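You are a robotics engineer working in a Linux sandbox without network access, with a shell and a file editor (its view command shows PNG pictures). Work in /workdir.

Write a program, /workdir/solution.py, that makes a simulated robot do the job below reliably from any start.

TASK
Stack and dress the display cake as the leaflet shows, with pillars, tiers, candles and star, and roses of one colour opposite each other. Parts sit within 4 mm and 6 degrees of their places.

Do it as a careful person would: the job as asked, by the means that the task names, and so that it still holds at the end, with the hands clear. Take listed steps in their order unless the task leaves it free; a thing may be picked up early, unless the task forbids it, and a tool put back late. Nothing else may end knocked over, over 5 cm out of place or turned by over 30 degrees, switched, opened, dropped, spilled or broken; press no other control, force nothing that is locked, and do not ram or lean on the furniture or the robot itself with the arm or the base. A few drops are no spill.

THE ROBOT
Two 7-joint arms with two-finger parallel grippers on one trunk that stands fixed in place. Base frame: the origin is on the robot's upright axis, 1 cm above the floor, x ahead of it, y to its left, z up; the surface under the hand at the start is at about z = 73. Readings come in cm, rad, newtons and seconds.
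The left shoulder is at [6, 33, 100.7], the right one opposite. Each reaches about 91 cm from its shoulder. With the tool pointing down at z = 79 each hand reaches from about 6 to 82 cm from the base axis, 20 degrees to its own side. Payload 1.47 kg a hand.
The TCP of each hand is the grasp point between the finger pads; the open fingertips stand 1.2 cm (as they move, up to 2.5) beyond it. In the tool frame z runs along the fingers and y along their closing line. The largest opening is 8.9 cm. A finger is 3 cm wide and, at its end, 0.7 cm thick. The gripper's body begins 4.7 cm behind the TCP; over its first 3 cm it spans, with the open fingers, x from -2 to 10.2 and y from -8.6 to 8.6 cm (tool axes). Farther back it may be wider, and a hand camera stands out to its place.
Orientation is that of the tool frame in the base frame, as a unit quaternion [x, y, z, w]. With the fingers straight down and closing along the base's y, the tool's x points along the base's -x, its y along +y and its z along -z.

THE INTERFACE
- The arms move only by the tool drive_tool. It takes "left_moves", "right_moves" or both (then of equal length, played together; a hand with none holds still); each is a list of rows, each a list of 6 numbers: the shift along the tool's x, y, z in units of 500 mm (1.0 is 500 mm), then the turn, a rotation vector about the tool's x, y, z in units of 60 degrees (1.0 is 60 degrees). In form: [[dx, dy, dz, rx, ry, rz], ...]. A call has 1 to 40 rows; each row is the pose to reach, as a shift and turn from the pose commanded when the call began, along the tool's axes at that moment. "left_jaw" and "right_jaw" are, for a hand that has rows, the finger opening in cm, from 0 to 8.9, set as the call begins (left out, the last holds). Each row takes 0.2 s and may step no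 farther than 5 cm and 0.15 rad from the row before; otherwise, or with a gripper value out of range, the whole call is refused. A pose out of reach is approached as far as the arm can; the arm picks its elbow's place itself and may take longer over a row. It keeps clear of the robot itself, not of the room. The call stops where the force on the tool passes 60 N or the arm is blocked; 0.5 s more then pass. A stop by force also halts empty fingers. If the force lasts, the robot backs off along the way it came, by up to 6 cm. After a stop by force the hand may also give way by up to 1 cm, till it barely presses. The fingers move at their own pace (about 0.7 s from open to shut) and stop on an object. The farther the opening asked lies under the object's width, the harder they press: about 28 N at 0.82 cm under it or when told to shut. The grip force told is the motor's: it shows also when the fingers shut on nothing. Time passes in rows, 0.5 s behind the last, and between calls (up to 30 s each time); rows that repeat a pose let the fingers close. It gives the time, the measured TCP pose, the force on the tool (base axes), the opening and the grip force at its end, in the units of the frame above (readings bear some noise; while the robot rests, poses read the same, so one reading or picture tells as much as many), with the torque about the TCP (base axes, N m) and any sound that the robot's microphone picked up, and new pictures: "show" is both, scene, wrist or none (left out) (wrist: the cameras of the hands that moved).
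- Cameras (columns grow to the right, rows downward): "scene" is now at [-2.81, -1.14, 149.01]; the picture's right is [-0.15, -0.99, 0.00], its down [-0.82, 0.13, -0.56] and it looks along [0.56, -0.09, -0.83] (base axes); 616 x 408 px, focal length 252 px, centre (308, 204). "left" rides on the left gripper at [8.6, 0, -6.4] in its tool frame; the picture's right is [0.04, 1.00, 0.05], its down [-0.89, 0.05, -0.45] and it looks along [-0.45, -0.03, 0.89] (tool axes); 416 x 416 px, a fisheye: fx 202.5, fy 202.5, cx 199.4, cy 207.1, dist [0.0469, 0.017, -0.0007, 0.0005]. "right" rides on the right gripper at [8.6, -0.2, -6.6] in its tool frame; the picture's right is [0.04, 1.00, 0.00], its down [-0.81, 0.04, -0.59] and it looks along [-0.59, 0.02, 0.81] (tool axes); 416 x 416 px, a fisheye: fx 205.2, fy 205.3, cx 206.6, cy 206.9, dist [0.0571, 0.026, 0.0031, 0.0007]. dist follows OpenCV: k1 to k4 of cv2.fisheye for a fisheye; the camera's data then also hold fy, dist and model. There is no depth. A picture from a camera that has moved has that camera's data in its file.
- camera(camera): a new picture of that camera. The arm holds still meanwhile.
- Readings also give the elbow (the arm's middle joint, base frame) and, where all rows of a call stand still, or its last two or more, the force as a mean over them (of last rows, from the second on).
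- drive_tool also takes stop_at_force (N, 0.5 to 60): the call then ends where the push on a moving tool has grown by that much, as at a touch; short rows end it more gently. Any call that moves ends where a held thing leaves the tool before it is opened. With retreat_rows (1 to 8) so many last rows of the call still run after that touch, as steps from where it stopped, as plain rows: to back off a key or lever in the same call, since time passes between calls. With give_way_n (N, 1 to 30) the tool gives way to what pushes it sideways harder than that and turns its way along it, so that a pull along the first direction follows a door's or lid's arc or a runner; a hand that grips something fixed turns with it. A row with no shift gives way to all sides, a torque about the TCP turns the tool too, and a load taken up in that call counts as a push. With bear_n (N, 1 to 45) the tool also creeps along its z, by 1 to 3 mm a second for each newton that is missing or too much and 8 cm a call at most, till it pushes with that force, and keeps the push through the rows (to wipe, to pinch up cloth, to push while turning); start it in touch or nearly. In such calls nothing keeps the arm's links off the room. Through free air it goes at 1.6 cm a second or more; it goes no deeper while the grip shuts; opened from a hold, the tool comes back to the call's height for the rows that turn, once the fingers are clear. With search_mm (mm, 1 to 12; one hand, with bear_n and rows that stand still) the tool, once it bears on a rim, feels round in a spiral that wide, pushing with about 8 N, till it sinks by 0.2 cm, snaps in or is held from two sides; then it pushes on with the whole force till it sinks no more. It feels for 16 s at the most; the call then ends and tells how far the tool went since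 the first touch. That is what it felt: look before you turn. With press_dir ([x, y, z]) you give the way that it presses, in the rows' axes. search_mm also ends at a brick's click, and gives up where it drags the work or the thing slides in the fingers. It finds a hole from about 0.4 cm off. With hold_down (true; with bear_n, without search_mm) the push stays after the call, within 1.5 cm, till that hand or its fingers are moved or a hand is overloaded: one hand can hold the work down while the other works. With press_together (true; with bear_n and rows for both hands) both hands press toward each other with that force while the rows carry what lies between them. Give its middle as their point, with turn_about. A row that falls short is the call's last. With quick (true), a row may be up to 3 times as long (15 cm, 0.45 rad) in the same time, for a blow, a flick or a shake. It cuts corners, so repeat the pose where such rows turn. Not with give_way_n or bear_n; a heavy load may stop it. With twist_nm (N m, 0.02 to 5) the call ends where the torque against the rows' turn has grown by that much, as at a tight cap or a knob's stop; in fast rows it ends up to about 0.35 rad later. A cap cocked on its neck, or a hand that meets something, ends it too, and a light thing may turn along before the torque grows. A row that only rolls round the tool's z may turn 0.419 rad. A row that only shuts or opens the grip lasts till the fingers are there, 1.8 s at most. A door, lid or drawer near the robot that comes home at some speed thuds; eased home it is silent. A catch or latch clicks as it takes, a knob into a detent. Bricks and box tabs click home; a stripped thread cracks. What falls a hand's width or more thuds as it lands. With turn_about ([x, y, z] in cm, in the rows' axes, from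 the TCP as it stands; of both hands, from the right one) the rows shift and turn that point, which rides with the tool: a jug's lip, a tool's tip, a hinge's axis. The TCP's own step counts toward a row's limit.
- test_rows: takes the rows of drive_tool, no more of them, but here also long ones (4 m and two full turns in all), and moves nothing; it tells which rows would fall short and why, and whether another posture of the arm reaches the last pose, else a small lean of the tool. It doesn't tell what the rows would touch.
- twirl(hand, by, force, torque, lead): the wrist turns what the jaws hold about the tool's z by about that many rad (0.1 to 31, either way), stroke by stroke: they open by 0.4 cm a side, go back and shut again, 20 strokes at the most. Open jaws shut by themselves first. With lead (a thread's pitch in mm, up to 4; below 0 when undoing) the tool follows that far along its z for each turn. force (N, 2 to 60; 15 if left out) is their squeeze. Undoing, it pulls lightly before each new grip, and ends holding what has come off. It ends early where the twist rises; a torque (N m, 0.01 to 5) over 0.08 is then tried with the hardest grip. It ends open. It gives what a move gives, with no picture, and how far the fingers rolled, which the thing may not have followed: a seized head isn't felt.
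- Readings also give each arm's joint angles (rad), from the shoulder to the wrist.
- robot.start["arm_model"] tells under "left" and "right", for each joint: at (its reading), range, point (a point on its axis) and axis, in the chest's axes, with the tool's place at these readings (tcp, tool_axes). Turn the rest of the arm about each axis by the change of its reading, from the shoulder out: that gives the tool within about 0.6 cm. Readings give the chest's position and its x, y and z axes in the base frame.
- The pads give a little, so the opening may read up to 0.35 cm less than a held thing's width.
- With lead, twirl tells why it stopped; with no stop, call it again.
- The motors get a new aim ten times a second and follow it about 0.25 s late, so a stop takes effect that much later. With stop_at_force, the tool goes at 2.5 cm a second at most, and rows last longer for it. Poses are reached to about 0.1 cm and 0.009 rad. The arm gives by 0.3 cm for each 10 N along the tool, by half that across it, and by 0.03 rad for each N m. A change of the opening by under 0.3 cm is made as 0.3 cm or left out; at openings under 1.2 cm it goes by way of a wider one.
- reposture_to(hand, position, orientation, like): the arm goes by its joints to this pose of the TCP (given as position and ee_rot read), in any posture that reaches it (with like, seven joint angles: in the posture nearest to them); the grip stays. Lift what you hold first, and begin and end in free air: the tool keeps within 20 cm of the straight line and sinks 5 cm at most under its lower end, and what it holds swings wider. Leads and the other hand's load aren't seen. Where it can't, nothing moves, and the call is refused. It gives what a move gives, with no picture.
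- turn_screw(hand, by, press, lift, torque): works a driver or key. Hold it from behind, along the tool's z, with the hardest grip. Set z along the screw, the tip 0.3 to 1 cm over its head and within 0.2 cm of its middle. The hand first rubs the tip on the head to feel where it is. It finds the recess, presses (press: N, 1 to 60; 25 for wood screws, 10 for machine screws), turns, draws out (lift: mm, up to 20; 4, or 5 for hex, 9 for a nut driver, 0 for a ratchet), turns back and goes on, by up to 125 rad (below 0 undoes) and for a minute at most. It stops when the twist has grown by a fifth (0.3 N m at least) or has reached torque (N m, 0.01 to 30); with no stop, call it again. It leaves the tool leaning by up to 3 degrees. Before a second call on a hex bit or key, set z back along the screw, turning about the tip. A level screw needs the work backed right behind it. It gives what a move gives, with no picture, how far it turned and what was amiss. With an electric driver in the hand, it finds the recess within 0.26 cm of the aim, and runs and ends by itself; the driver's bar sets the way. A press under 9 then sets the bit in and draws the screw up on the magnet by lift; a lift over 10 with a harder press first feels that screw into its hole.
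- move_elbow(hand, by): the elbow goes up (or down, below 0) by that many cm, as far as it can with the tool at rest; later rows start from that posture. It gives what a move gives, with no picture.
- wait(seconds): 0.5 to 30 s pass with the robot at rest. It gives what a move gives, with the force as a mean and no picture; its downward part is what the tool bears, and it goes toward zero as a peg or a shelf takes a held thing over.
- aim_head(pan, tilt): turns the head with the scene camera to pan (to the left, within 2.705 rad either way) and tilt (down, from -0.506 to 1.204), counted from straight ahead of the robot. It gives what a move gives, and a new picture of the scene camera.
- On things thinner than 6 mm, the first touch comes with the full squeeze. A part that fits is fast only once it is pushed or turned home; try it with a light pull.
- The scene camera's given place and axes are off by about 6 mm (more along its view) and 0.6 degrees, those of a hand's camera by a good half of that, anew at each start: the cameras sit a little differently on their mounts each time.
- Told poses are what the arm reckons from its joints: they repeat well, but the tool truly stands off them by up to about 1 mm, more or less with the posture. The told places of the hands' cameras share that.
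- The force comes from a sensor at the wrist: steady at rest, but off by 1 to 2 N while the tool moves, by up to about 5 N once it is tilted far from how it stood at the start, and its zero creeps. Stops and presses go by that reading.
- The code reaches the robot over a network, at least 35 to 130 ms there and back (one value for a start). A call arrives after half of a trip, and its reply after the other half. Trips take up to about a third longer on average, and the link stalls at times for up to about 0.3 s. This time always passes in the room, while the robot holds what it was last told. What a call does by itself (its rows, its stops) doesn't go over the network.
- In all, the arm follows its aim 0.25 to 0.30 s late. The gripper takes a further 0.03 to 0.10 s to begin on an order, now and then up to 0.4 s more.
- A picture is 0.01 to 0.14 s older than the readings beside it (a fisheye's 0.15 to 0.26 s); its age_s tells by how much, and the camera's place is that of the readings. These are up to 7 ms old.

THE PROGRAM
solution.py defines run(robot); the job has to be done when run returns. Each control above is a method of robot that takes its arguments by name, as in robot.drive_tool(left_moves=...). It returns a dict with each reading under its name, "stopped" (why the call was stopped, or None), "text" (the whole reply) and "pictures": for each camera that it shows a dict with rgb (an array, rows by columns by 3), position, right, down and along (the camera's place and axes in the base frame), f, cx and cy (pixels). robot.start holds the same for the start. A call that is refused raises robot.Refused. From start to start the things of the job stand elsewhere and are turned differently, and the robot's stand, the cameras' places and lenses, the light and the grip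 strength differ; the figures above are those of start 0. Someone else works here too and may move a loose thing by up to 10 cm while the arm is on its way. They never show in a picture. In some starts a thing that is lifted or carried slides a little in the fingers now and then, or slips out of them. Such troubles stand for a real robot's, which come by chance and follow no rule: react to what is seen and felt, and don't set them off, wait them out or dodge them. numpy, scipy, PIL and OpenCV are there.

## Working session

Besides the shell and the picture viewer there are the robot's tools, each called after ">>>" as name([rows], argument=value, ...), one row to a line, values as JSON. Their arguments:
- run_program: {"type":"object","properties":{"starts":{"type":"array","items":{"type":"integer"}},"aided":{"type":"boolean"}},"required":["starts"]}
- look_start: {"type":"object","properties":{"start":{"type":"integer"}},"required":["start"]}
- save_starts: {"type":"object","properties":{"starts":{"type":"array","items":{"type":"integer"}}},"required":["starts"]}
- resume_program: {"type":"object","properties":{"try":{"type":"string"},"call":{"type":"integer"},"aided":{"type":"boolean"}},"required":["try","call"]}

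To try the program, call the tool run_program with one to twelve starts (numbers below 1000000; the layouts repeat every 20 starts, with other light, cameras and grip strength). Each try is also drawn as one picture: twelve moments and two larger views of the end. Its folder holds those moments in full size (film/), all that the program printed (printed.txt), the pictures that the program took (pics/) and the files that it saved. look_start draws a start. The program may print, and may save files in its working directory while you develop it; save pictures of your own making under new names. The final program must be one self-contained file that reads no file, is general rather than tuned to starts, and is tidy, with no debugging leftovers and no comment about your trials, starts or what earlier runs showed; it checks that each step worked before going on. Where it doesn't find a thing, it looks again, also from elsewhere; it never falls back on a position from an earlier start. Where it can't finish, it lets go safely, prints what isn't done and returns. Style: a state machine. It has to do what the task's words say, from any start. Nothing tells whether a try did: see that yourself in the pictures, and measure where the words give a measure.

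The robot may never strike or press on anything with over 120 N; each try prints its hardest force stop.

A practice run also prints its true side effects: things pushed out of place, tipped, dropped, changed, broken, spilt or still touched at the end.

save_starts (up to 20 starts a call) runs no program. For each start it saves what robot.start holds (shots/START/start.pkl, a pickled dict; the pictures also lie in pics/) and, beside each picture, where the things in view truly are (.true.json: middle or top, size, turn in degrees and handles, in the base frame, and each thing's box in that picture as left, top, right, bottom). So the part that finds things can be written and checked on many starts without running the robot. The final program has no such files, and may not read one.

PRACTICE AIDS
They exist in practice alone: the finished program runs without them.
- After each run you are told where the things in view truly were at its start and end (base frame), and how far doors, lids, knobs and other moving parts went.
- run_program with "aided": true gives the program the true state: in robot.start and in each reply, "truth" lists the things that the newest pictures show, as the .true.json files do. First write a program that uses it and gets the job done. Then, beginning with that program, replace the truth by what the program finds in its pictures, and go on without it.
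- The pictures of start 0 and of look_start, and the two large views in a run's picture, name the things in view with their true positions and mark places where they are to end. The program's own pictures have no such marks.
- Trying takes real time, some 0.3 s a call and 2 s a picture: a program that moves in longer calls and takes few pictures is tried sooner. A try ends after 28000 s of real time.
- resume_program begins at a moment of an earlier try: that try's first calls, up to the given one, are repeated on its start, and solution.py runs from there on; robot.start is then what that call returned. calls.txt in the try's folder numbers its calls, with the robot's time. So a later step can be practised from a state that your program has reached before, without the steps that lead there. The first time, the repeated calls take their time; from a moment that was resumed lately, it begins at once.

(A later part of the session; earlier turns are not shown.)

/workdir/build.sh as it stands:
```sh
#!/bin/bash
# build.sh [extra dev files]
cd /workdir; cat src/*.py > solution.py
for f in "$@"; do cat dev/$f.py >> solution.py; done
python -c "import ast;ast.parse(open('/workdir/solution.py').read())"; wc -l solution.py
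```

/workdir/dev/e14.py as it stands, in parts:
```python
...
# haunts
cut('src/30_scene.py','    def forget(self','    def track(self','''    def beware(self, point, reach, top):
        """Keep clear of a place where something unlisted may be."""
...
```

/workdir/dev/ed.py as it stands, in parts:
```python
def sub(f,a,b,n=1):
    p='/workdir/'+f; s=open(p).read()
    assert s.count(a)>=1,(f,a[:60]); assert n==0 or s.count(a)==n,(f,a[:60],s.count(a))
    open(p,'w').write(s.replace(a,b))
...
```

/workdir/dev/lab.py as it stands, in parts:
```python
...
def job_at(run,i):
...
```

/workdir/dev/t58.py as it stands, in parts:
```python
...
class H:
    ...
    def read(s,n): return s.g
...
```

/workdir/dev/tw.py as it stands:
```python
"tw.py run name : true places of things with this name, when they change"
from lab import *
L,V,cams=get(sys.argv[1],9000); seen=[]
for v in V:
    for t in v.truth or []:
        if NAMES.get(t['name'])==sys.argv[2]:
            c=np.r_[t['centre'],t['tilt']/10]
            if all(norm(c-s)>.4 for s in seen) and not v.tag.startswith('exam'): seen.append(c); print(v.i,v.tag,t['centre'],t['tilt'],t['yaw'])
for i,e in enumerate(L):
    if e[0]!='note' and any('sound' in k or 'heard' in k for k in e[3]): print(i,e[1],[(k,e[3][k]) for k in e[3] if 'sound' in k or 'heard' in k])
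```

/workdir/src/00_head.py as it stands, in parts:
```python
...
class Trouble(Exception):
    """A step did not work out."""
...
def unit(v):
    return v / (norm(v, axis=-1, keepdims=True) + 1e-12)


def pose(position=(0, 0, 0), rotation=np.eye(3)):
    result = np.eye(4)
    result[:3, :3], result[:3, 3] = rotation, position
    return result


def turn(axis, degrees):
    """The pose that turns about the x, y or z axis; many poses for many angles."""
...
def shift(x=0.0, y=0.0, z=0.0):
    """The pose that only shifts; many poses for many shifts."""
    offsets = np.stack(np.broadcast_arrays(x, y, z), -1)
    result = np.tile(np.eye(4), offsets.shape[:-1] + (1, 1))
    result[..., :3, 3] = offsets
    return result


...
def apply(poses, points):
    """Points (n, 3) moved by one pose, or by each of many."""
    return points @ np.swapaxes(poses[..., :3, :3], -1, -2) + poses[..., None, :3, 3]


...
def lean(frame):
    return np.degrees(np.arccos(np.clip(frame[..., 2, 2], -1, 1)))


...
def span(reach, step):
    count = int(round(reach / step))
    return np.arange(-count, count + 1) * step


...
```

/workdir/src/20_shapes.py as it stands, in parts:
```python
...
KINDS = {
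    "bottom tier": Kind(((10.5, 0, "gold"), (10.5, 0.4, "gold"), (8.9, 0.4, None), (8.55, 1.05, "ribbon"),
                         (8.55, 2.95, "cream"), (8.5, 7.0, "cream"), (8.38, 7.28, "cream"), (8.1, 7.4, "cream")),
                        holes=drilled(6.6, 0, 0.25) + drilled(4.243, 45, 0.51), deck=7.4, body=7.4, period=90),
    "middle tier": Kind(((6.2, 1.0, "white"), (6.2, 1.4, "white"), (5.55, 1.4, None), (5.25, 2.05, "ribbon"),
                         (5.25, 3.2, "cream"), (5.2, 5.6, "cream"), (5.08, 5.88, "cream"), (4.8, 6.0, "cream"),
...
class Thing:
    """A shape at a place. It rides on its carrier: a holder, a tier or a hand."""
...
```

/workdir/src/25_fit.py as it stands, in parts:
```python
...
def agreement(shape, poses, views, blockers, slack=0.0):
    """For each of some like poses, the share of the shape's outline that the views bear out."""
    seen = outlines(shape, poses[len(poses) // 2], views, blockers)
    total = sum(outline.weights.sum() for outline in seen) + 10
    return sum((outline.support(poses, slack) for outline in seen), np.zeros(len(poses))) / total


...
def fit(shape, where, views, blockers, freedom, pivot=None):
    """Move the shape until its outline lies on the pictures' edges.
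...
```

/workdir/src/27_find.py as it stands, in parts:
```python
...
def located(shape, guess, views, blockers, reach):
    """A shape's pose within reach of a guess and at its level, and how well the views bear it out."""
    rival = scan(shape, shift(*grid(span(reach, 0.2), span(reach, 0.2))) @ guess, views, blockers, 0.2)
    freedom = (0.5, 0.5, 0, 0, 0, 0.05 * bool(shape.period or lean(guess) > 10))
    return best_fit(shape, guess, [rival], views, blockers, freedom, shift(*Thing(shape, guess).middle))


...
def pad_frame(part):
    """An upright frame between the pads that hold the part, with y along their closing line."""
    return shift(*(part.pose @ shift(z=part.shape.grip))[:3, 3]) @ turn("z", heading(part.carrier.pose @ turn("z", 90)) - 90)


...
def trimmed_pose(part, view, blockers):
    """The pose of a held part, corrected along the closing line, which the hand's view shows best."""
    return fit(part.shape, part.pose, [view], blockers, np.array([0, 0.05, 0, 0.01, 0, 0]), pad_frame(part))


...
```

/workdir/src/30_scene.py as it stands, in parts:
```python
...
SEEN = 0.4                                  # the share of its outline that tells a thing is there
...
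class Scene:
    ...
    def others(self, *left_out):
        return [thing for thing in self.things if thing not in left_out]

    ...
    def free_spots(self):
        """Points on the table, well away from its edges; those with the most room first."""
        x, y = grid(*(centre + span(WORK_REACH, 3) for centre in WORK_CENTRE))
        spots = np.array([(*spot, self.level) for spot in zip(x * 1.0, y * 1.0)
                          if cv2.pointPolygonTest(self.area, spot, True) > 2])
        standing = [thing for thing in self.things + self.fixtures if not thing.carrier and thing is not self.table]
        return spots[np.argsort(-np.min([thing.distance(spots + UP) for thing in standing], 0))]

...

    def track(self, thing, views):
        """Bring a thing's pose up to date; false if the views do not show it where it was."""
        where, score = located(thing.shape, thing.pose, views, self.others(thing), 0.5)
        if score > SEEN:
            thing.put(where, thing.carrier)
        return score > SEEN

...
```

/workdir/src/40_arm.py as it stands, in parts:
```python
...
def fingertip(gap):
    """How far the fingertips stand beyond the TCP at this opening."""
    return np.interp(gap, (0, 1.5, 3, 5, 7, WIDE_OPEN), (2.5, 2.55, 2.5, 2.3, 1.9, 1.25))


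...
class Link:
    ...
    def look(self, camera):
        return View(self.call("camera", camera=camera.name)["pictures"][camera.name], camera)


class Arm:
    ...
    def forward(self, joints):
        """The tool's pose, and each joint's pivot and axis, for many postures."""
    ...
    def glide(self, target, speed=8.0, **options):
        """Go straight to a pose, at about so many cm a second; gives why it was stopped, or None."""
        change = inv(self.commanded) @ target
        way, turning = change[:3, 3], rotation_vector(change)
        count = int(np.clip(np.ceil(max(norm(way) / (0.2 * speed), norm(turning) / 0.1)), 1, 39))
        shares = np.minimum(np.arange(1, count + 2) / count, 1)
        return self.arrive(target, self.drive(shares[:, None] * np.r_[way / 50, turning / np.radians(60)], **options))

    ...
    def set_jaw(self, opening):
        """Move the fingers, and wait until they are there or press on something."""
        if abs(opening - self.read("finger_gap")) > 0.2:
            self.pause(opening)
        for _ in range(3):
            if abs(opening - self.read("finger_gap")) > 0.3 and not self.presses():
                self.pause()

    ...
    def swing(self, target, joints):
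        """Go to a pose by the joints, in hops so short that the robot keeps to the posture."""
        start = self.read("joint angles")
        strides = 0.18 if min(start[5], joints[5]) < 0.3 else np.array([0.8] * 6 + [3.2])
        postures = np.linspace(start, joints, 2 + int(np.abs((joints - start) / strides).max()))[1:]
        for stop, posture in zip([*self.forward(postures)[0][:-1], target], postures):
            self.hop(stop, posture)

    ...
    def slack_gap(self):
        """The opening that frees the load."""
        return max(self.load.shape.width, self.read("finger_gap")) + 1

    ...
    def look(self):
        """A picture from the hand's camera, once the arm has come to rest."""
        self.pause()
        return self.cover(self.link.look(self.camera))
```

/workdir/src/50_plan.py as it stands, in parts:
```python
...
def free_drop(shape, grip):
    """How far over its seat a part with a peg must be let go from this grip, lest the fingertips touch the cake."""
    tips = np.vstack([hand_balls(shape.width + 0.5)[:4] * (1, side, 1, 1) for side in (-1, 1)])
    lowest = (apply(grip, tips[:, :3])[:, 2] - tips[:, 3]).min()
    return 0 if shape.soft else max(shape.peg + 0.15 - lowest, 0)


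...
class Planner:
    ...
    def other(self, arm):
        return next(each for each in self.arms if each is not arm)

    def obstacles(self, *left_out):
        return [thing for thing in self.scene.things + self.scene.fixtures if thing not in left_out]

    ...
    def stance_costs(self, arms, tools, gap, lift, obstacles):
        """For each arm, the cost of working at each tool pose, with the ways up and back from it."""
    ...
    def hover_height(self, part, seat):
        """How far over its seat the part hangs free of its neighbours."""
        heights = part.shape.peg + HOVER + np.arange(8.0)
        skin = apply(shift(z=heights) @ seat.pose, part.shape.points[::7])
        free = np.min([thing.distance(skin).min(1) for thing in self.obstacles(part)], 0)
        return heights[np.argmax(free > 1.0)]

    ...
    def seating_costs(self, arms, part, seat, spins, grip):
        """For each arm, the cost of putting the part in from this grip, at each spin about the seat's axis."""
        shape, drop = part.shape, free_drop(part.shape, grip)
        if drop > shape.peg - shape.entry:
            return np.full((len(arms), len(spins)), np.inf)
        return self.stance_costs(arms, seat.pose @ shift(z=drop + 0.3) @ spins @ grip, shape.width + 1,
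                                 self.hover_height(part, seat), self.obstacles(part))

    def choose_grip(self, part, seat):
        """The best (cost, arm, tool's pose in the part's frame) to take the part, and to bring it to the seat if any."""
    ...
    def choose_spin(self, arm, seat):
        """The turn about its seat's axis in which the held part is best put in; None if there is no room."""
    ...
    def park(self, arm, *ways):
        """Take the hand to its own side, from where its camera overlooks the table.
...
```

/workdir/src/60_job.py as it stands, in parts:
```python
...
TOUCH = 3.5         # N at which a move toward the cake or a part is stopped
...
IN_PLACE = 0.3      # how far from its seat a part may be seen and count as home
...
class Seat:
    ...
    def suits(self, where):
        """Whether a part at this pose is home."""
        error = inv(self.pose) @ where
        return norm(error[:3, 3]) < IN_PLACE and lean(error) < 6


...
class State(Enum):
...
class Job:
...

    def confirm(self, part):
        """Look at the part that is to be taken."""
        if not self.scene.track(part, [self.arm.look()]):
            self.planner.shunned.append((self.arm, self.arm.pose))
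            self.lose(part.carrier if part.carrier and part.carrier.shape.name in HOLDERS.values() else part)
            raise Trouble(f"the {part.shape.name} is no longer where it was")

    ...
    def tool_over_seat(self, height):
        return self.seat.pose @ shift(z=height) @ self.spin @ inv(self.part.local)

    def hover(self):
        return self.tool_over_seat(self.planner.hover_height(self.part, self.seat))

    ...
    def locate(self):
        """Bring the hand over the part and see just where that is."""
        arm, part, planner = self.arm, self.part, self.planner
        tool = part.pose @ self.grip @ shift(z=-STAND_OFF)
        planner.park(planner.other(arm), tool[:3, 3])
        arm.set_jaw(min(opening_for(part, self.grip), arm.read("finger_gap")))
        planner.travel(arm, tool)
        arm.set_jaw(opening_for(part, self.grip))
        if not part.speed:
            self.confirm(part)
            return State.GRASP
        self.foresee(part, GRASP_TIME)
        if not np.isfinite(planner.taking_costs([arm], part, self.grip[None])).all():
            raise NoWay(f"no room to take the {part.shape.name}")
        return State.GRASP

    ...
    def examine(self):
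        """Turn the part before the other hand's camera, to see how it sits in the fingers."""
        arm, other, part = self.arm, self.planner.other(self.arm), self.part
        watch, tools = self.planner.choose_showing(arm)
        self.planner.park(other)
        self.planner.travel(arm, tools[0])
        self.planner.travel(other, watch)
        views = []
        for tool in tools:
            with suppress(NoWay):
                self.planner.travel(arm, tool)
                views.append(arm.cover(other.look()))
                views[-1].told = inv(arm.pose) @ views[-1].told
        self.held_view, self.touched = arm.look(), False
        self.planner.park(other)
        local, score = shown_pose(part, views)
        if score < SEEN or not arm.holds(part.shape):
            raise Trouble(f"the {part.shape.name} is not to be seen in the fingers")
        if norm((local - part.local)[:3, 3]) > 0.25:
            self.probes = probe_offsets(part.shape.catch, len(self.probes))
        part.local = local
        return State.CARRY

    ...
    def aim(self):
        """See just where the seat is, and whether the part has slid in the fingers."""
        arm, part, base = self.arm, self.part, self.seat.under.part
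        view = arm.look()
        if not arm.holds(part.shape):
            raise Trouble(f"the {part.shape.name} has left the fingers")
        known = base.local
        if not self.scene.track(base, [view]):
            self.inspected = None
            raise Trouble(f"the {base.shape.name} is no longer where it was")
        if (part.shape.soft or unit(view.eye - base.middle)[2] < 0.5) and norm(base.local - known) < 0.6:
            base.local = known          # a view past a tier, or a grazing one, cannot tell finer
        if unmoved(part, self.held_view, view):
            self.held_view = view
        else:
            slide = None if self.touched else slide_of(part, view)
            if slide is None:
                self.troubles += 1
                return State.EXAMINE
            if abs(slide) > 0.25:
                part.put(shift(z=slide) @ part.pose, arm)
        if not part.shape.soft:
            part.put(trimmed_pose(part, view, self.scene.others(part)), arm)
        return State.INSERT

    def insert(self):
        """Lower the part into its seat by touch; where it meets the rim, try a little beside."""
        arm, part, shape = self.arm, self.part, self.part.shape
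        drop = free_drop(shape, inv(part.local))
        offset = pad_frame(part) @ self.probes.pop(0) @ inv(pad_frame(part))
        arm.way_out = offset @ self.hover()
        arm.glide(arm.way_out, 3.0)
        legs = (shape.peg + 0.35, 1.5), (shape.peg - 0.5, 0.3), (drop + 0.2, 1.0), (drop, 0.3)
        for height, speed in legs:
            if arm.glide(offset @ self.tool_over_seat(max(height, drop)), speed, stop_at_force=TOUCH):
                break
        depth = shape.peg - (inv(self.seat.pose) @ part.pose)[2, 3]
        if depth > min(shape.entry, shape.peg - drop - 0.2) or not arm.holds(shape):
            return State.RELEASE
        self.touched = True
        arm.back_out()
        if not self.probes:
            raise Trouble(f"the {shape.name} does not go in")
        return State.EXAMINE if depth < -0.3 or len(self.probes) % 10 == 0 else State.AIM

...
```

```bash
cd /workdir/dev && cat ed.py && cat > e15.py <<'E'
from ed import *
sub('60_job','''        """Whether a part at this pose is home."""
        error = inv(self.pose) @ where
        return norm(error[:3, 3]) < IN_PLACE and lean(error) < 6''','''        """Whether a part at this pose is home. It cannot truly sit too low."""
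        error = inv(self.pose) @ where
        return np.hypot(norm(error[:2, 3]), max(error[2, 3], 0)) < IN_PLACE and lean(error) < 6''')
sub('30_scene','''    def track(self, thing, views):
        """Bring a thing's pose up to date; false if the views do not show it where it was."""
        where, score = located(thing.shape, thing.pose, views, self.others(thing), 0.5)
        if score > SEEN:
''','''    def track(self, thing, views, keen=None):
        """Bring a thing's pose up to date; false if the views do not show it where it was.

        Views that are keen in one direction only, or in none, are not trusted with small shifts in the others.
        """
        where, score = located(thing.shape, thing.pose, views, self.others(thing), 0.5)
        change = Thing(thing.shape, where).middle - thing.middle
        if keen is not None and norm(change) < 0.6:
            where = shift(*keen * (keen @ change)) @ thing.pose
        if score > SEEN:
''')
sub('60_job','''    def confirm(self, part):
        """Look at the part that is to be taken."""
        if not self.scene.track(part, [self.arm.look()]):''','''    def confirm(self, part, keen=None):
        """Look at the part that is to be taken."""
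        if not self.scene.track(part, [self.arm.look()], keen):''')
sub('60_job','''            self.confirm(part)
            arm.glide(part.pose @ self.grip, 1.0)''','''            self.confirm(part, keen=arm.pose[:3, 1])
            arm.glide(part.pose @ self.grip, 1.0)''')
sub('60_job','''        known = base.local
        if not self.scene.track(base, [view]):
            self.inspected = None
            raise Trouble(f"the {base.shape.name} is no longer where it was")
        if (part.shape.soft or unit(view.eye - base.middle)[2] < 0.5) and norm(base.local - known) < 0.6:
            base.local = known          # a view past a tier, or a grazing one, cannot tell finer
''','''        poor = part.shape.soft or unit(view.eye - base.middle)[2] < 0.5     # a view past a tier, or a grazing one
        if not self.scene.track(base, [view], np.zeros(3) if poor else None):
            self.inspected = None
            raise Trouble(f"the {base.shape.name} is no longer where it was")
''')
sub('27_find','''    return fit(part.shape, part.pose, [view], blockers, np.array([0, 0.05, 0, 0.01, 0, 0]), pad_frame(part))
''','''    pads, rolls = pad_frame(part), span(min(part.shape.wobble, 12), 1)
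    poses = pads @ turn("x", rolls) @ inv(pads) @ part.pose
    best = np.argmax(agreement(part.shape, poses, [view], blockers) + 0.1 * (rolls == 0))
    where = poses[best] if abs(rolls[best]) > 6 else part.pose
    return fit(part.shape, where, [view], blockers, np.array([0, 0.05, 0, 0.01, 0, 0]), pads)
''')
sub('60_job','''        legs = (shape.peg + 0.35, 1.5), (shape.peg - 0.5, 0.3), (drop + 0.2, 1.0), (drop, 0.3)
        for height, speed in legs:
            if arm.glide(offset @ self.tool_over_seat(max(height, drop)), speed, stop_at_force=TOUCH):
                break
''','''        unloaded = arm.read("contact_force")[2]
        for height, speed in (shape.peg + 0.35, 1.5), (shape.peg - 0.5, 0.3), (drop + 0.2, 1.0), (drop, 0.3):
            stopped = arm.glide(offset @ self.tool_over_seat(max(height, drop)), speed, stop_at_force=TOUCH)
            if stopped or arm.read("contact_force")[2] - unloaded > TOUCH / 2:
                break
''')
sub('60_job','''        return State.EXAMINE if depth < -0.3 or len(self.probes) % 10 == 0 else State.AIM''','''        return State.EXAMINE if depth < -0.3 or len(self.probes) % (4 if shape.wobble else 10) == 0 else State.AIM''')
sub('50_plan','''        return self.stance_costs(arms, seat.pose @ shift(z=drop + 0.3) @ spins @ grip, shape.width + 1,
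                                 self.hover_height(part, seat), self.obstacles(part))''','''        tools, lift = seat.pose @ shift(z=drop + 0.3) @ spins @ grip, self.hover_height(part, seat)
        return np.add(self.stance_costs(arms, tools, shape.width + 1, lift, self.obstacles(part)), 6 * drop ** 3)''')
E
python e15.py; cat > t62.py <<'E'
"grips on lying roses at the set-down spot and elsewhere"
from lab import *
job,L=job_at('028_start59',206); sc,pl,p=job.scene,job.planner,job.part; sh=p.shape
def show():
    c,a,g=pl.choose_grip(p,job.seat)
    if a is None: print('none',end='; '); return
    m=(inv(g)@shift(z=sh.grip))[:3,3]
    print(a.side[0],round(c,1),'p',round(np.degrees(np.arctan2(g[2,0],-g[2,2]))),'o',m[0].round(1),'b',(fingertip(sh.width)-m[2]).round(1),'d',round(free_drop(sh,g),2),end='; ')
show(); print()
for tilt in(62,80,131):
    for b in range(0,360,45):
        A=turn('z',b)@turn('y',tilt)@shift(z=-sh.body); p.local=shift(*sc.free_spots()[0])@shift(z=-apply(A,sh.points)[:,2].min())@A; show()
    print()
E
python t62.py
```

```text
def sub(f,a,b,n=1):
    p='/workdir/'+f; s=open(p).read()
    assert s.count(a)>=1,(f,a[:60]); assert n==0 or s.count(a)==n,(f,a[:60],s.count(a))
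    open(p,'w').write(s.replace(a,b))
def cut(f,a,b,new=''):
    "replace from the start of a up to (not including) b; b None = end"
    p='/workdir/'+f; s=open(p).read(); i=s.index(a); j=len(s) if b is None else s.index(b,i+1)
    open(p,'w').write(s[:i]+new+s[j:])
r 16.3 p -30 o -1.0 b 0.5 d 0.83; 
r 16.6 p 60 o -0.0 b 0.8 d 0.85; l 16.5 p -60 o 0.0 b 0.5 d 0.7; r 14.2 p -45 o -0.5 b 0.5 d 0.9; l 17.3 p -60 o 0.0 b 0.5 d 0.7; r 14.8 p -60 o 0.0 b 0.8 d 0.85; r 14.8 p -60 o 0.0 b 0.8 d 0.85; r 14.3 p -30 o -0.5 b 0.5 d 0.58; r 14.5 p -45 o -0.5 b 0.5 d 0.9; 
r 25.5 p 75 o 0.0 b 0.8 d 0.87; r 14.9 p -30 o -1.0 b 0.8 d 1.09; r 17.0 p -60 o -0.5 b 0.5 d 1.14; r 28.0 p -60 o -0.5 b 0.5 d 1.14; r 19.0 p -60 o -0.5 b 0.5 d 1.14; r 17.9 p -60 o -0.5 b 0.5 d 1.14; r 16.3 p -60 o -0.5 b 0.5 d 1.14; r 17.5 p -60 o -0.5 b 0.5 d 1.14; 
none; none; none; none; none; none; none; none; Traceback (most recent call last):
  File "/workdir/dev/e15.py", line 2, in <module>
    sub('60_job','''        """Whether a part at this pose is home."""
    ~~~^^^^^^^^^^^^^^^^^^^^^^^^^^^^^^^^^^^^^^^^^^^^^^^^^^^^^^^^^^^^^^^
            error = inv(self.pose) @ where
            ^^^^^^^^^^^^^^^^^^^^^^^^^^^^^^
            return norm(error[:3, 3]) < IN_PLACE and lean(error) < 6''','''        """Whether a part at this pose is home. It cannot truly sit too low."""
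            ^^^^^^^^^^^^^^^^^^^^^^^^^^^^^^^^^^^^^^^^^^^^^^^^^^^^^^^^^^^^^^^^^^^^^^^^^^^^^^^^^^^^^^^^^^^^^^^^^^^^^^^^^^^^^^^^^^^^^^^^^^^^^^^^^^^^^^^^^^^^^^
            error = inv(self.pose) @ where
            ^^^^^^^^^^^^^^^^^^^^^^^^^^^^^^
            return np.hypot(norm(error[:2, 3]), max(error[2, 3], 0)) < IN_PLACE and lean(error) < 6''')
            ^^^^^^^^^^^^^^^^^^^^^^^^^^^^^^^^^^^^^^^^^^^^^^^^^^^^^^^^^^^^^^^^^^^^^^^^^^^^^^^^^^^^^^^^^^^
  File "/workdir/dev/ed.py", line 2, in sub
    p='/workdir/'+f; s=open(p).read()
                       ~~~~^^^
FileNotFoundError: [Errno 2] No such file or directory: '/workdir/60_job'
```

```bash
cd /workdir/dev && sed -i "s|^from ed import \*|import ed\ndef sub(f,a,b): ed.sub('src/'+f+'.py',a,b)|" e15.py && cat >> e15.py <<'E'
sub('50_plan','''        if drop > shape.peg - shape.entry:
''','''        if drop > shape.peg - shape.entry + 0.2 * (part.carrier in arms):       # a part settles in the grip
''')
sub('60_job','''min(shape.entry, shape.peg - drop - 0.2)''','''min(shape.entry, max(shape.peg - drop - 0.2, 0.28))''')
sub('60_job','''norm((local - part.local)[:3, 3]) > 0.25''','''norm((local - part.local)[:3, 3]) > 0.7 * part.shape.catch''')
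E
python e15.py && python t62.py; cat t52.py
```

```text
r 19.7 p -30 o -1.0 b 0.5 d 0.83; 
r 18.0 p 60 o -0.5 b 0.5 d 0.27; l 17.9 p -60 o 0.5 b 0.5 d 0.27; r 15.3 p -45 o -0.0 b 0.5 d 0.54; l 18.5 p -60 o 0.5 b 0.5 d 0.27; r 16.2 p -60 o 0.5 b 0.5 d 0.27; r 16.2 p -60 o 0.5 b 0.5 d 0.27; r 15.4 p -45 o -0.0 b 0.5 d 0.54; r 15.8 p -45 o -0.0 b 0.5 d 0.54; 
r 27.7 p 75 o -0.5 b 0.5 d 0.31; r 17.7 p -30 o -0.5 b 0.5 d 0.58; r 20.6 p -60 o 0.0 b 0.5 d 0.7; r 32.4 p -75 o 0.5 b 0.5 d 0.31; r 22.8 p -60 o 0.0 b 0.5 d 0.7; r 21.3 p -60 o 0.0 b 0.5 d 0.7; r 18.8 p -60 o 0.0 b 0.5 d 0.7; r 20.4 p -60 o 0.0 b 0.5 d 0.7; 
none; none; none; none; none; none; none; none; 
"monte carlo: fallen pillars, candles, star"
from lab import *
import cam, collections
from fake import Fake
rng=np.random.default_rng(int(sys.argv[1])); C=collections.Counter()
for k in range(int(sys.argv[1]),20,2):
    sc,V=surveyed(SURV[k]); job=Job(Fake(cam.start(k),None)); sc.trunk=job.scene.trunk; job.scene=job.planner.scene=sc; pl=job.planner
    seats=lay_out(sc.cake,sc.shapes,ROSES,90*round((90-heading(sc.cake.pose))/90)); out=f'{k}: '
    for n,seat in enumerate(sorted(seats,key=lambda s:(s.step,-s.pose[0,3]))):
        p=next(t for t in sc.others(*(s.part for s in seats)) if seat.takes(t)); sh=p.shape
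        if n in (5,7,11,13,14):
            A=turn('z',rng.uniform(0,360))@turn('y',dict(pillar=90.5,candle=92.5,star=93)[sh.name])@turn('z',90*(n==14))@shift(z=-sh.body); A=shift(z=sc.level-apply(A,sh.points)[:,2].min())@A
            while True:
                P=shift(*(p.pose[:2,3]+sc.cake.pose[:2,3])/2+rng.normal(0,8,2))@A; pts=apply(P,sh.points[::5])
                if all(t.distance(pts).min()>0 for t in sc.others(p)+[sc.leaflet]): break
            p.put(P,None); t0=time.time()
            if n==14: p.shape=sh.by_its_points()
            try:
                s,q,a,g=pl.choose_errand([s for s in seats if s.takes(p) and not s.part],[p]); r=('seat' if s else 'turn'); x=f'{np.degrees(np.arctan2(np.hypot(g[0,2],g[1,2]),-g[2,2])):.0f}'
            except NoWay: r,x='NONE',''
            C[f'{n} {sh.name} {r}']+=1; out+=f'{sh.name[:3]} {r}{x} {time.time()-t0:.0f}s, '
        p.shape=sh; p.put(seat.pose,seat.under.part); seat.part=p
    print(out,flush=True)
```

```bash
cd /workdir && cat > dev/job_drop.py <<'E'


KINDS_TO_DROP = ('pillar', 'candle', 'star')


class DevJob(DevJob):
    todo = None

    def carry(self):
        rng = np.random.default_rng(len(self.link.robot.log))
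        if self.todo is None:
            self.todo = {n: rng.integers(KINDS[n].count) for n in KINDS_TO_DROP}
        name = self.part.shape.name
        if self.todo.get(name) == sum(bool(s.part) for s in self.seats if s.shape.name == name):
            del self.todo[name]
            self.spin = self.planner.choose_spin(self.arm, self.seat)
            self.planner.park(self.planner.other(self.arm), self.hover()[:3, 3])
            route = self.planner.route(self.arm, self.hover())
            at = rng.uniform(0, len(route))
            for stop, joints in route[:int(at)]:
                self.arm.swing(stop, joints)
            joints = self.arm.read("joint angles") * (1 - at % 1) + route[int(at)][1] * (at % 1)
            self.arm.swing(self.arm.forward(joints[None])[0][0], joints)
            self.arm.set_jaw(self.arm.slack_gap())
            print('DROP', name, len(self.link.robot.log), end='; ')
            self.arm.set_jaw(self.part.shape.width - self.part.shape.squeeze)
        return super().carry()
E
sed -i 's/^ALWAYS, LIMIT, DROPS = .*/ALWAYS, LIMIT, DROPS = False, 2500, 0/' dev/job_run.py && ./build.sh harness job_run job_drop
```

```text
2229 solution.py
```

>>> run_program(starts=[0,3,6,10,14,17], aided=true)

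```text
start 0: the program ran to its end; ended at 4085 s after 2383 calls; force stops 0; side effects: cake pillar was dropped, not set down; picture: runs/031_start0/film.png
truly, at the start (base frame, cm): bottom cake tier middle [55.7, -5.3, 76.9], turned -65.0 degrees; cake pillar middle [55.7, 24.0, 78.6], turned -153.0 degrees; cake pillar middle [61.9, 25.0, 78.6], turned 179.0 degrees; cake pillar middle [56.6, 17.8, 78.6], turned -95.0 degrees; cake pillar middle [62.9, 18.7, 78.6], turned 89.0 degrees; yellow sugar rose middle [42.9, -27.1, 75.0], turned -172.0 degrees; red sugar rose middle [41.6, -10.3, 75.0], turned -150.0 degrees; yellow sugar rose middle [59.3, -34.9, 75.0], turned -92.0 degrees; red sugar rose middle [38.7, -34.6, 75.0], turned 40.0 degrees; middle cake tier middle [39.9, 19.1, 77.6], turned -164.0 degrees; top cake tier middle [37.7, -2.3, 75.5], turned 32.0 degrees; cake candle middle [56.6, -20.9, 78.3], turned -70.0 degrees; cake candle middle [57.5, -26.1, 78.3], turned 109.0 degrees; cake candle middle [62.8, -19.8, 78.3], turned -161.0 degrees; cake candle middle [64.6, -30.2, 78.3], turned -38.0 degrees; star topper middle [63.7, -25.0, 78.4], turned -120.0 degrees
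truly, at the end (base frame, cm): bottom cake tier middle [55.7, -5.3, 76.9], turned -65.0 degrees; cake pillar middle [51.5, -3.7, 81.7], turned 175.0 degrees; cake pillar middle [54.1, -9.4, 81.7], turned 81.0 degrees; red sugar rose middle [52.8, 1.0, 80.9], turned -150.0 degrees; yellow sugar rose middle [49.4, -8.1, 80.9], turned -126.0 degrees; red sugar rose middle [58.6, -11.6, 80.9], turned 12.0 degrees; middle cake tier middle [55.7, -5.2, 89.8], turned -155.0 degrees; top cake tier middle [55.6, -5.2, 93.9], turned 34.0 degrees; cake candle middle [53.9, -1.4, 94.0], turned 170.0 degrees; cake candle middle [57.5, -9.1, 94.0], turned 64.0 degrees; cake candle middle [52.6, -18.0, 73.7], turned 87.0 degrees; cake candle middle [59.7, -3.4, 94.0], turned -144.0 degrees; star topper middle [63.7, -25.0, 78.4], turned -120.0 degrees; candy stick middle [43.6, 38.0, 76.1], turned 122.0 degrees; lollipop middle [49.5, 40.3, 76.6], turned -59.0 degrees; gingerbread man middle [46.9, 44.5, 77.0], turned -59.0 degrees
DROP pillar 293; aim: the pillar has left the fingers
  @ 296 298; settle 371 pillar True; DROP candle 702; aim: the candle has left the fingers
  @ 707 709; choose: no hand can bring the candle to its seat
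  @ 893 893; choose: no hand can bring the candle to its seat
  @ 1014 1014; choose: no hand can bring the candle to its seat
  @ 1120 1120; choose: no hand can bring the candle to its seat
  @ 1226 1226; choose: no hand can bring the candle to its seat
  @ 1331 1331; choose: no hand can bring the candle to its seat
  @ 1417 1417; choose: no hand can bring the candle to its seat
  @ 1531 1531; choose: no hand can bring the candle to its seat
  @ 1637 1637; choose: no hand can bring the candle to its seat
  @ 1743 1743; choose: no hand can bring the candle to its seat
  @ 1848 1848; choose: no hand can bring the candle to its seat
  @ 1934 1934; choose: no hand can bring the candle to its seat
  @ 2036 2036; choose: no hand can bring the candle to its seat
  @ 2142 2142; choose: no hand can bring the candle to its seat
  @ 2248 2248; choose: no hand can bring the candle to its seat
  @ 2353 2353; choose: no hand can bring the candle to its seat
  @ 2468 2468; Not done: candle, star

start 3: the program ran to its end; ended at 1908 s after 1127 calls; force stops 0; side effects: cake star was dropped, not set down; picture: runs/031_start3/film.png
truly, at the start (base frame, cm): bottom cake tier middle [52.0, -7.2, 76.6], turned -97.0 degrees; cake pillar middle [60.3, 14.3, 78.1], turned -75.0 degrees; cake pillar middle [66.1, 14.3, 78.1], turned -59.0 degrees; cake pillar middle [60.3, 8.5, 78.1], turned -74.0 degrees; cake pillar middle [66.1, 8.5, 78.1], turned -118.0 degrees; yellow sugar rose middle [65.5, -21.6, 74.9], turned 93.0 degrees; red sugar rose middle [34.9, -31.1, 74.9], turned 33.0 degrees; yellow sugar rose middle [29.6, -6.3, 74.9], turned -26.0 degrees; red sugar rose middle [41.8, -39.0, 74.9], turned 89.0 degrees; middle cake tier middle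 [45.8, 19.1, 77.2], turned -78.0 degrees; top cake tier middle [35.4, -17.2, 75.3], turned 179.0 degrees; cake candle middle [46.7, -22.7, 77.9], turned -61.0 degrees; cake candle middle [47.4, -27.4, 77.9], turned -19.0 degrees; cake candle middle [52.4, -21.9, 77.9], turned -146.0 degrees; cake candle middle [53.8, -31.4, 77.9], turned 163.0 degrees; star topper middle [53.1, -26.6, 77.9], turned -102.0 degrees
truly, at the end (base frame, cm): bottom cake tier middle [52.0, -7.2, 76.6], turned -97.0 degrees; cake pillar middle [48.8, -9.7, 81.0], turned -85.0 degrees; cake pillar middle [49.4, -4.1, 81.0], turned -119.0 degrees; red sugar rose middle [52.7, -1.0, 80.2], turned 32.0 degrees; yellow sugar rose middle [45.7, -6.4, 80.2], turned -28.0 degrees; red sugar rose middle [51.2, -13.5, 80.2], turned 97.0 degrees; middle cake tier middle [52.0, -7.2, 88.3], turned -97.0 degrees; top cake tier middle [52.0, -7.3, 92.1], turned 177.0 degrees; cake candle middle [55.9, -7.7, 92.2], turned -122.0 degrees; cake candle middle [52.5, -3.3, 92.2], turned -86.0 degrees; cake candle middle [51.6, -11.2, 92.2], turned 165.0 degrees; cake candle middle [48.1, -6.8, 92.2], turned 73.0 degrees; star topper middle [52.0, -7.2, 96.6], turned -99.0 degrees; lollipop middle [44.1, 35.1, 77.1], turned -130.0 degrees; lollipop middle [47.1, 38.7, 77.1], turned -130.0 degrees; candy stick middle [42.5, 44.1, 76.5], turned 130.0 degrees
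DROP pillar 345; aim: the pillar has left the fingers
  @ 348 350; set_down: the pillar had to be set down
  @ 446 456; exam 613 [-0.17 -0.06 -0.05]; DROP candle 931; aim: the candle has left the fingers
  @ 936 938; exam 1090 [-0.02  0.06 -0.23]; DROP star 1186; aim: the star has left the fingers
  @ 1189 1191; settle 1268 star True; The cake is stacked and dressed.

start 6: the program ran to its end; ended at 3187 s after 1630 calls; force stops 0; side effects: none; picture: runs/031_start6/film.png
truly, at the start (base frame, cm): bottom cake tier middle [57.2, -8.9, 78.3], turned -87.0 degrees; cake pillar middle [57.6, -25.8, 79.8], turned -51.0 degrees; cake pillar middle [62.8, -28.3, 79.8], turned -169.0 degrees; cake pillar middle [55.1, -30.9, 79.8], turned -41.0 degrees; cake pillar middle [60.3, -33.5, 79.8], turned -122.0 degrees; yellow sugar rose middle [39.3, -3.6, 76.5], turned -67.0 degrees; red sugar rose middle [71.0, -8.3, 76.5], turned 166.0 degrees; yellow sugar rose middle [53.3, -45.1, 76.5], turned 171.0 degrees; red sugar rose middle [44.4, -25.9, 76.5], turned 29.0 degrees; middle cake tier middle [48.2, 15.6, 78.9], turned -48.0 degrees; top cake tier middle [37.9, -40.0, 76.9], turned -137.0 degrees; cake candle middle [69.0, 12.7, 79.5], turned 84.0 degrees; cake candle middle [65.8, 9.0, 79.5], turned 142.0 degrees; cake candle middle [73.3, 8.9, 79.5], turned 51.0 degrees; cake candle middle [67.0, 1.6, 79.5], turned 24.0 degrees; star topper middle [70.2, 5.3, 79.6], turned -37.0 degrees
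truly, at the end (base frame, cm): bottom cake tier middle [57.2, -8.9, 78.3], turned -87.0 degrees; cake pillar middle [51.6, -26.7, 75.6], turned -35.0 degrees; cake pillar middle [54.5, -11.9, 82.7], turned -167.0 degrees; cake pillar middle [60.0, -5.9, 82.7], turned -77.0 degrees; cake pillar middle [60.2, -11.7, 82.7], turned -164.0 degrees; yellow sugar rose middle [63.5, -8.6, 81.9], turned -75.0 degrees; red sugar rose middle [56.9, -2.5, 81.9], turned -46.0 degrees; yellow sugar rose middle [50.9, -9.2, 81.9], turned 172.0 degrees; red sugar rose middle [57.5, -15.2, 81.9], turned 41.0 degrees; middle cake tier middle [48.2, 15.6, 78.9], turned -48.0 degrees; top cake tier middle [37.9, -40.0, 76.9], turned -137.0 degrees; cake candle middle [69.0, 12.7, 79.5], turned 84.0 degrees; cake candle middle [65.8, 9.0, 79.5], turned 142.0 degrees; cake candle middle [73.3, 8.9, 79.5], turned 51.0 degrees; cake candle middle [67.0, 1.6, 79.5], turned 24.0 degrees; star topper middle [70.2, 5.3, 79.6], turned -37.0 degrees
DROP pillar 408; aim: the pillar has left the fingers
  @ 413 415; search: not found: pillar
  @ 418 541; choose: no hand can bring the pillar to its seat
  @ 671 671; choose: no hand can bring the pillar to its seat
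  @ 746 746; choose: no hand can bring the pillar to its seat
  @ 826 826; choose: no hand can bring the pillar to its seat
  @ 904 904; choose: no hand can bring the pillar to its seat
  @ 982 982; choose: no hand can bring the pillar to its seat
  @ 1058 1058; choose: no hand can bring the pillar to its seat
  @ 1134 1134; choose: no hand can bring the pillar to its seat
  @ 1214 1214; choose: no hand can bring the pillar to its seat
  @ 1292 1292; choose: no hand can bring the pillar to its seat
  @ 1370 1370; choose: no hand can bring the pillar to its seat
  @ 1446 1446; choose: no hand can bring the pillar to its seat
  @ 1522 1522; choose: no hand can bring the pillar to its seat
  @ 1602 1602; choose: no hand can bring the pillar to its seat
  @ 1680 1680; choose: no hand can bring the pillar to its seat
Not done: pillar, middle tier, top tier, candle, candle, candle, candle, star

start 10: the program ran to its end; ended at 4091 s after 2060 calls; force stops 0; side effects: none; picture: runs/031_start10/film.png
truly, at the start (base frame, cm): bottom cake tier middle [65.3, -3.4, 78.0], turned -73.0 degrees; cake pillar middle [59.6, -22.9, 79.5], turned -86.0 degrees; cake pillar middle [65.0, -25.2, 79.5], turned 142.0 degrees; cake pillar middle [57.3, -28.2, 79.5], turned -116.0 degrees; cake pillar middle [62.6, -30.5, 79.5], turned -96.0 degrees; yellow sugar rose middle [50.4, -7.4, 76.2], turned -153.0 degrees; red sugar rose middle [50.5, -16.9, 76.2], turned 16.0 degrees; yellow sugar rose middle [54.8, -36.3, 76.2], turned 150.0 degrees; red sugar rose middle [69.8, -36.5, 76.2], turned -160.0 degrees; middle cake tier middle [52.0, 19.4, 78.5], turned -91.0 degrees; top cake tier middle [50.6, 5.8, 76.6], turned -79.0 degrees; cake candle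 middle [77.1, 19.7, 79.2], turned 102.0 degrees; cake candle middle [72.6, 21.5, 79.2], turned 149.0 degrees; cake candle middle [74.9, 14.3, 79.2], turned -24.0 degrees; cake candle middle [65.9, 17.9, 79.2], turned -45.0 degrees; star topper middle [70.4, 16.1, 79.3], turned -22.0 degrees
truly, at the end (base frame, cm): bottom cake tier middle [65.3, -3.4, 78.0], turned -73.0 degrees; cake pillar middle [67.2, 0.2, 82.4], turned -41.0 degrees; cake pillar middle [68.9, -5.4, 82.4], turned 99.0 degrees; cake pillar middle [63.4, -7.1, 82.4], turned -41.0 degrees; cake pillar middle [78.8, -31.5, 75.3], turned 120.0 degrees; yellow sugar rose middle [71.5, -1.6, 81.6], turned -148.0 degrees; red sugar rose middle [67.2, -9.5, 81.6], turned 51.0 degrees; yellow sugar rose middle [59.2, -5.3, 81.6], turned 167.0 degrees; red sugar rose middle [63.4, 2.7, 81.6], turned -96.0 degrees; middle cake tier middle [52.0, 19.4, 78.5], turned -91.0 degrees; top cake tier middle [50.6, 5.8, 76.6], turned -79.0 degrees; cake candle middle [77.1, 19.7, 79.2], turned 102.0 degrees; cake candle middle [72.6, 21.5, 79.2], turned 149.0 degrees; cake candle middle [74.9, 14.3, 79.2], turned -24.0 degrees; cake candle middle [65.9, 17.9, 79.2], turned -45.0 degrees; star topper middle [70.4, 16.1, 79.3], turned -22.0 degrees
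DROP pillar 352; aim: the pillar has left the fingers
  @ 356 358; search: not found: pillar
  @ 361 483; set_down: the pillar had to be set down
  @ 606 610; set_down: the pillar had to be set down
  @ 693 697; set_down: the pillar had to be set down
  @ 780 784; set_down: the pillar had to be set down
  @ 866 870; grasp: the fingers missed the pillar
  @ 943 949; grasp: the pillar is no longer where it was
  @ 960 964; choose: no hand can bring the pillar to its seat
  @ 1075 1075; choose: no hand can bring the pillar to its seat
  @ 1148 1148; grasp: the fingers missed the pillar
  @ 1228 1234; grasp: the pillar is no longer where it was
  @ 1245 1249; grasp: the fingers missed the pillar
  @ 1332 1338; grasp: the fingers missed the pillar
  @ 1348 1354; grasp: the fingers missed the pillar
  @ 1364 1370; grasp: the pillar is no longer where it was
  @ 1380 1384; grasp: the fingers missed the pillar
  @ 1466 1472; grasp: the fingers missed the pillar
  @ 1482 1488; choose: no hand can bring the pillar to its seat
  @ 1492 1492; set_down: the pillar had to be set down
  @ 1586 1596; set_down: the pillar had to be set down
  @ 1690 1694; set_down: the pillar had to be set down
  @ 1786 1790; set_down: the pillar had to be set down
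  @ 1882 1886; grasp: the pillar is no longer where it was
  @ 1966 1970; choose: no hand can bring the pillar to its seat
  @ 2045 2045; choose: no hand can bring the pillar to its seat
  @ 2118 2118; choose: no hand can bring the pillar to its seat
  @ 2190 2190; choose: no hand can bring the pillar to its seat
Not done: pillar, middle tier, top tier, candle, candle, candle, candle, star

start 14: the program ran to its end; ended at 4376 s after 2361 calls; force stops 0; side effects: cake star was dropped, not set down; picture: runs/031_start14/film.png
truly, at the start (base frame, cm): bottom cake tier middle [48.9, -3.9, 77.0], turned -110.0 degrees; cake pillar middle [25.6, 26.8, 78.6], turned 2.0 degrees; cake pillar middle [31.3, 28.8, 78.6], turned 144.0 degrees; cake pillar middle [27.6, 21.1, 78.6], turned 58.0 degrees; cake pillar middle [33.3, 23.1, 78.6], turned -178.0 degrees; red sugar rose middle [50.4, -36.6, 75.1], turned 141.0 degrees; yellow sugar rose middle [61.5, -17.9, 75.1], turned 146.0 degrees; red sugar rose middle [60.7, -32.3, 75.1], turned -179.0 degrees; yellow sugar rose middle [29.7, -31.0, 75.1], turned -59.0 degrees; middle cake tier middle [43.1, -24.5, 77.6], turned -63.0 degrees; top cake tier middle [29.7, -13.7, 75.6], turned 88.0 degrees; cake candle middle [52.4, 17.5, 78.3], turned -120.0 degrees; cake candle middle [47.7, 19.3, 78.3], turned 1.0 degrees; cake candle middle [50.2, 11.9, 78.3], turned -78.0 degrees; cake candle middle [40.8, 15.5, 78.3], turned 59.0 degrees; star topper middle [45.5, 13.7, 78.4], turned -144.0 degrees
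truly, at the end (base frame, cm): bottom cake tier middle [48.9, -3.9, 77.0], turned -110.0 degrees; cake pillar middle [47.0, 0.0, 81.6], turned -5.0 degrees; cake pillar middle [45.0, -5.7, 81.6], turned 150.0 degrees; cake pillar middle [52.8, -2.1, 81.6], turned 55.0 degrees; cake pillar middle [50.7, -7.7, 81.6], turned -140.0 degrees; red sugar rose middle [42.5, -1.7, 80.8], turned 143.0 degrees; yellow sugar rose middle [51.1, 2.4, 80.8], turned 149.0 degrees; red sugar rose middle [55.1, -6.1, 80.8], turned -179.0 degrees; yellow sugar rose middle [46.6, -10.2, 80.8], turned -52.0 degrees; middle cake tier middle [48.8, -3.9, 89.3], turned -110.0 degrees; top cake tier middle [48.8, -3.9, 93.3], turned 88.0 degrees; cake candle middle [50.3, 0.0, 93.4], turned -75.0 degrees; cake candle middle [44.9, -2.5, 93.4], turned 30.0 degrees; cake candle middle [52.7, -5.3, 93.4], turned -125.0 degrees; cake candle middle [47.4, -7.8, 93.4], turned 116.0 degrees; star topper middle [48.7, 4.1, 81.0], turned 147.0 degrees
miss 198 yel; exam 255 [ 0.08 -0.37 -0.27]; DROP pillar 385; aim: the pillar has left the fingers
  @ 391 393; DROP candle 724; aim: the candle has left the fingers
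  @ 727 729; DROP star 984; aim: the star has left the fingers
  @ 988 990; search: not found: star
  @ 993 1194; choose: no hand can bring the star to its seat
  @ 1331 1331; search: not found: star
  @ 1334 1517; search: not found: star
  @ 1520 1678; choose: no hand can bring the star to its seat
  @ 1785 1785; choose: no hand can bring the star to its seat
  @ 1897 1897; choose: no hand can bring the star to its seat
  @ 2012 2012; choose: no hand can bring the star to its seat
  @ 2151 2151; choose: no hand can bring the star to its seat
  @ 2345 2345; search: not found: star
Not done: star

start 17: the program ran to its end; ended at 2475 s after 1376 calls; force stops 0; side effects: none; picture: runs/031_start17/film.png
truly, at the start (base frame, cm): bottom cake tier middle [66.2, -12.6, 77.1], turned 72.0 degrees; cake pillar middle [72.6, 14.0, 78.7], turned -103.0 degrees; cake pillar middle [78.4, 11.2, 78.7], turned 27.0 degrees; cake pillar middle [69.9, 8.1, 78.7], turned 19.0 degrees; cake pillar middle [75.7, 5.4, 78.7], turned -175.0 degrees; red sugar rose middle [74.3, -38.8, 75.1], turned 107.0 degrees; yellow sugar rose middle [60.8, -43.4, 75.1], turned -159.0 degrees; red sugar rose middle [50.8, -15.7, 75.1], turned -69.0 degrees; yellow sugar rose middle [46.1, -41.9, 75.1], turned 92.0 degrees; middle cake tier middle [54.0, 10.1, 77.7], turned -122.0 degrees; top cake tier middle [47.8, -3.0, 75.6], turned -101.0 degrees; cake candle middle [62.8, -27.3, 78.5], turned -101.0 degrees; cake candle middle [61.5, -32.5, 78.5], turned 71.0 degrees; cake candle middle [69.0, -28.9, 78.5], turned 62.0 degrees; cake candle middle [66.4, -39.3, 78.5], turned -29.0 degrees; star topper middle [67.7, -34.1, 78.5], turned 173.0 degrees
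truly, at the end (base frame, cm): bottom cake tier middle [66.2, -12.6, 77.1], turned 72.0 degrees; cake pillar middle [72.6, 14.0, 78.7], turned -103.0 degrees; cake pillar middle [78.4, 11.2, 78.7], turned 27.0 degrees; cake pillar middle [70.3, -10.5, 81.9], turned 12.0 degrees; cake pillar middle [69.1, -14.2, 84.4], turned 159.0 degrees; red sugar rose middle [59.6, -10.3, 81.1], turned 13.0 degrees; yellow sugar rose middle [64.0, -19.3, 81.1], turned -168.0 degrees; red sugar rose middle [72.9, -14.8, 81.1], turned -83.0 degrees; yellow sugar rose middle [68.4, -5.9, 81.1], turned 54.0 degrees; middle cake tier middle [54.0, 10.1, 77.7], turned -122.0 degrees; top cake tier middle [47.8, -3.0, 75.6], turned -101.0 degrees; cake candle middle [62.8, -27.3, 78.5], turned -101.0 degrees; cake candle middle [61.5, -32.5, 78.5], turned 71.0 degrees; cake candle middle [69.0, -28.9, 78.5], turned 62.0 degrees; cake candle middle [66.4, -39.3, 78.5], turned -29.0 degrees; star topper middle [67.7, -34.1, 78.5], turned 173.0 degrees
DROP pillar 344; aim: the pillar has left the fingers
  @ 347 349; search: not found: pillar
  @ 352 574; search: not found: pillar
  @ 577 782; search: not found: pillar
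  @ 785 987; search: not found: pillar
  @ 990 1212; search: not found: pillar
Not done: pillar, pillar, pillar, middle tier, top tier, candle, candle, candle, candle, star
```

```bash
cd /workdir; grep -H "left the fingers\|left the tool\|leaves" runs/0[12]*/printed.txt | grep -o "runs/[^/]*\|[a-z]*: the [a-z ]* has left\|carry: .\{0,90\}" | paste -sd' ' | sed 's/runs\//\n/g' | cut -c1-170; ls -d runs/0[12]*_start* | awk -F'[/_]' '{print $2}' | uniq -c | paste -sd' '; cd dev; python t46.py '0[12]*' | cut -c1-200 | head -40; python tw.py 025_start48 'middle tier'
```

```text
015_start34 carry: the right arm was stopped (right hand): the held thing left the tool; the commanded pose i 
023_start31 carry: the left arm was stopped (left hand): the held thing left the tool; the commanded pose is  
025_start48 carry: the right arm was stopped (right hand): the held thing left the tool; the commanded pose i 
026_start59 aim: the red rose has left
      3 010       6 011       6 012       5 013       1 014      10 015       2 016       1 017       2 018       1 019       3 020       3 021       3 022      12 023       1 024      12 025       8 026       3 027       1 028       1 029
010_start11 held 121
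010_start16 held 12
010_start3 held 77
  98 aim yellow rose [-0.24  0.09 -0.12] at 0-11s F 16.0 tilt 6 
011_start1 held 100
  135 aim red rose [-0.22 -0.17 -1.08] at 0-17s F 16.2 tilt 10 
011_start2 held 31
011_start3 held 7
011_start4 held 83
  401 grasp top tier OUT after 48s
011_start5 held 89
  207 aim yellow rose [ 0.02 -0.04 -0.37] at 0-14s F 16.3 tilt 10 
011_start7 held 52
012_start1 held 479
012_start2 held 146
  492 grasp top tier OUT after 63s
012_start3 held 344
  546 aim candle [ 0.24 -0.07 -0.04] at 0-12s F 28.0 tilt 0 
  582 aim candle [-0.29 -0.1   0.08] at 0-8s F 28.1 tilt 0 
  631 aim candle [ 0.28  0.04 -0.12] at 0-9s F 27.5 tilt 0 
012_start4 held 116
012_start5 held 66
012_start6 held 321
013_start1 held 144
013_start16 held 143
  417 grasp middle tier OUT after 82s
  419 grasp middle tier OUT after 2s
  485 grasp middle tier OUT after 115s
  487 grasp middle tier OUT after 2s
013_start3 held 123
013_start6 held 139
013_start7 held 144
015_start20 held 126
015_start25 held 186
015_start28 held 149
  544 aim candle [-0.19  0.12  0.03] at 0-11s F 28.0 tilt 0 
015_start29 held 164
  409 inspect pillar [-0.28 -0.05 -0.04] at 25-29s F 18.9 tilt 46 
  424 aim pillar [ 0.08  0.06 -0.22] at 37-46s F 18.5 tilt 4 TOUCH
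  637 aim pillar [ 0.44  0.01 -0.13] at 0-10s F 23.1 tilt 0 
0  [45.5, 19.7, 78.6] 0 -73.0
510 search middle tier [46.6, 21.2, 78.6] 0 -67.0
597 aim middle tier [57.2, -9.0, 93.7] 0 -98.0
607 verify middle tier [57.1, -9.0, 91.0] 0 -100.0
```

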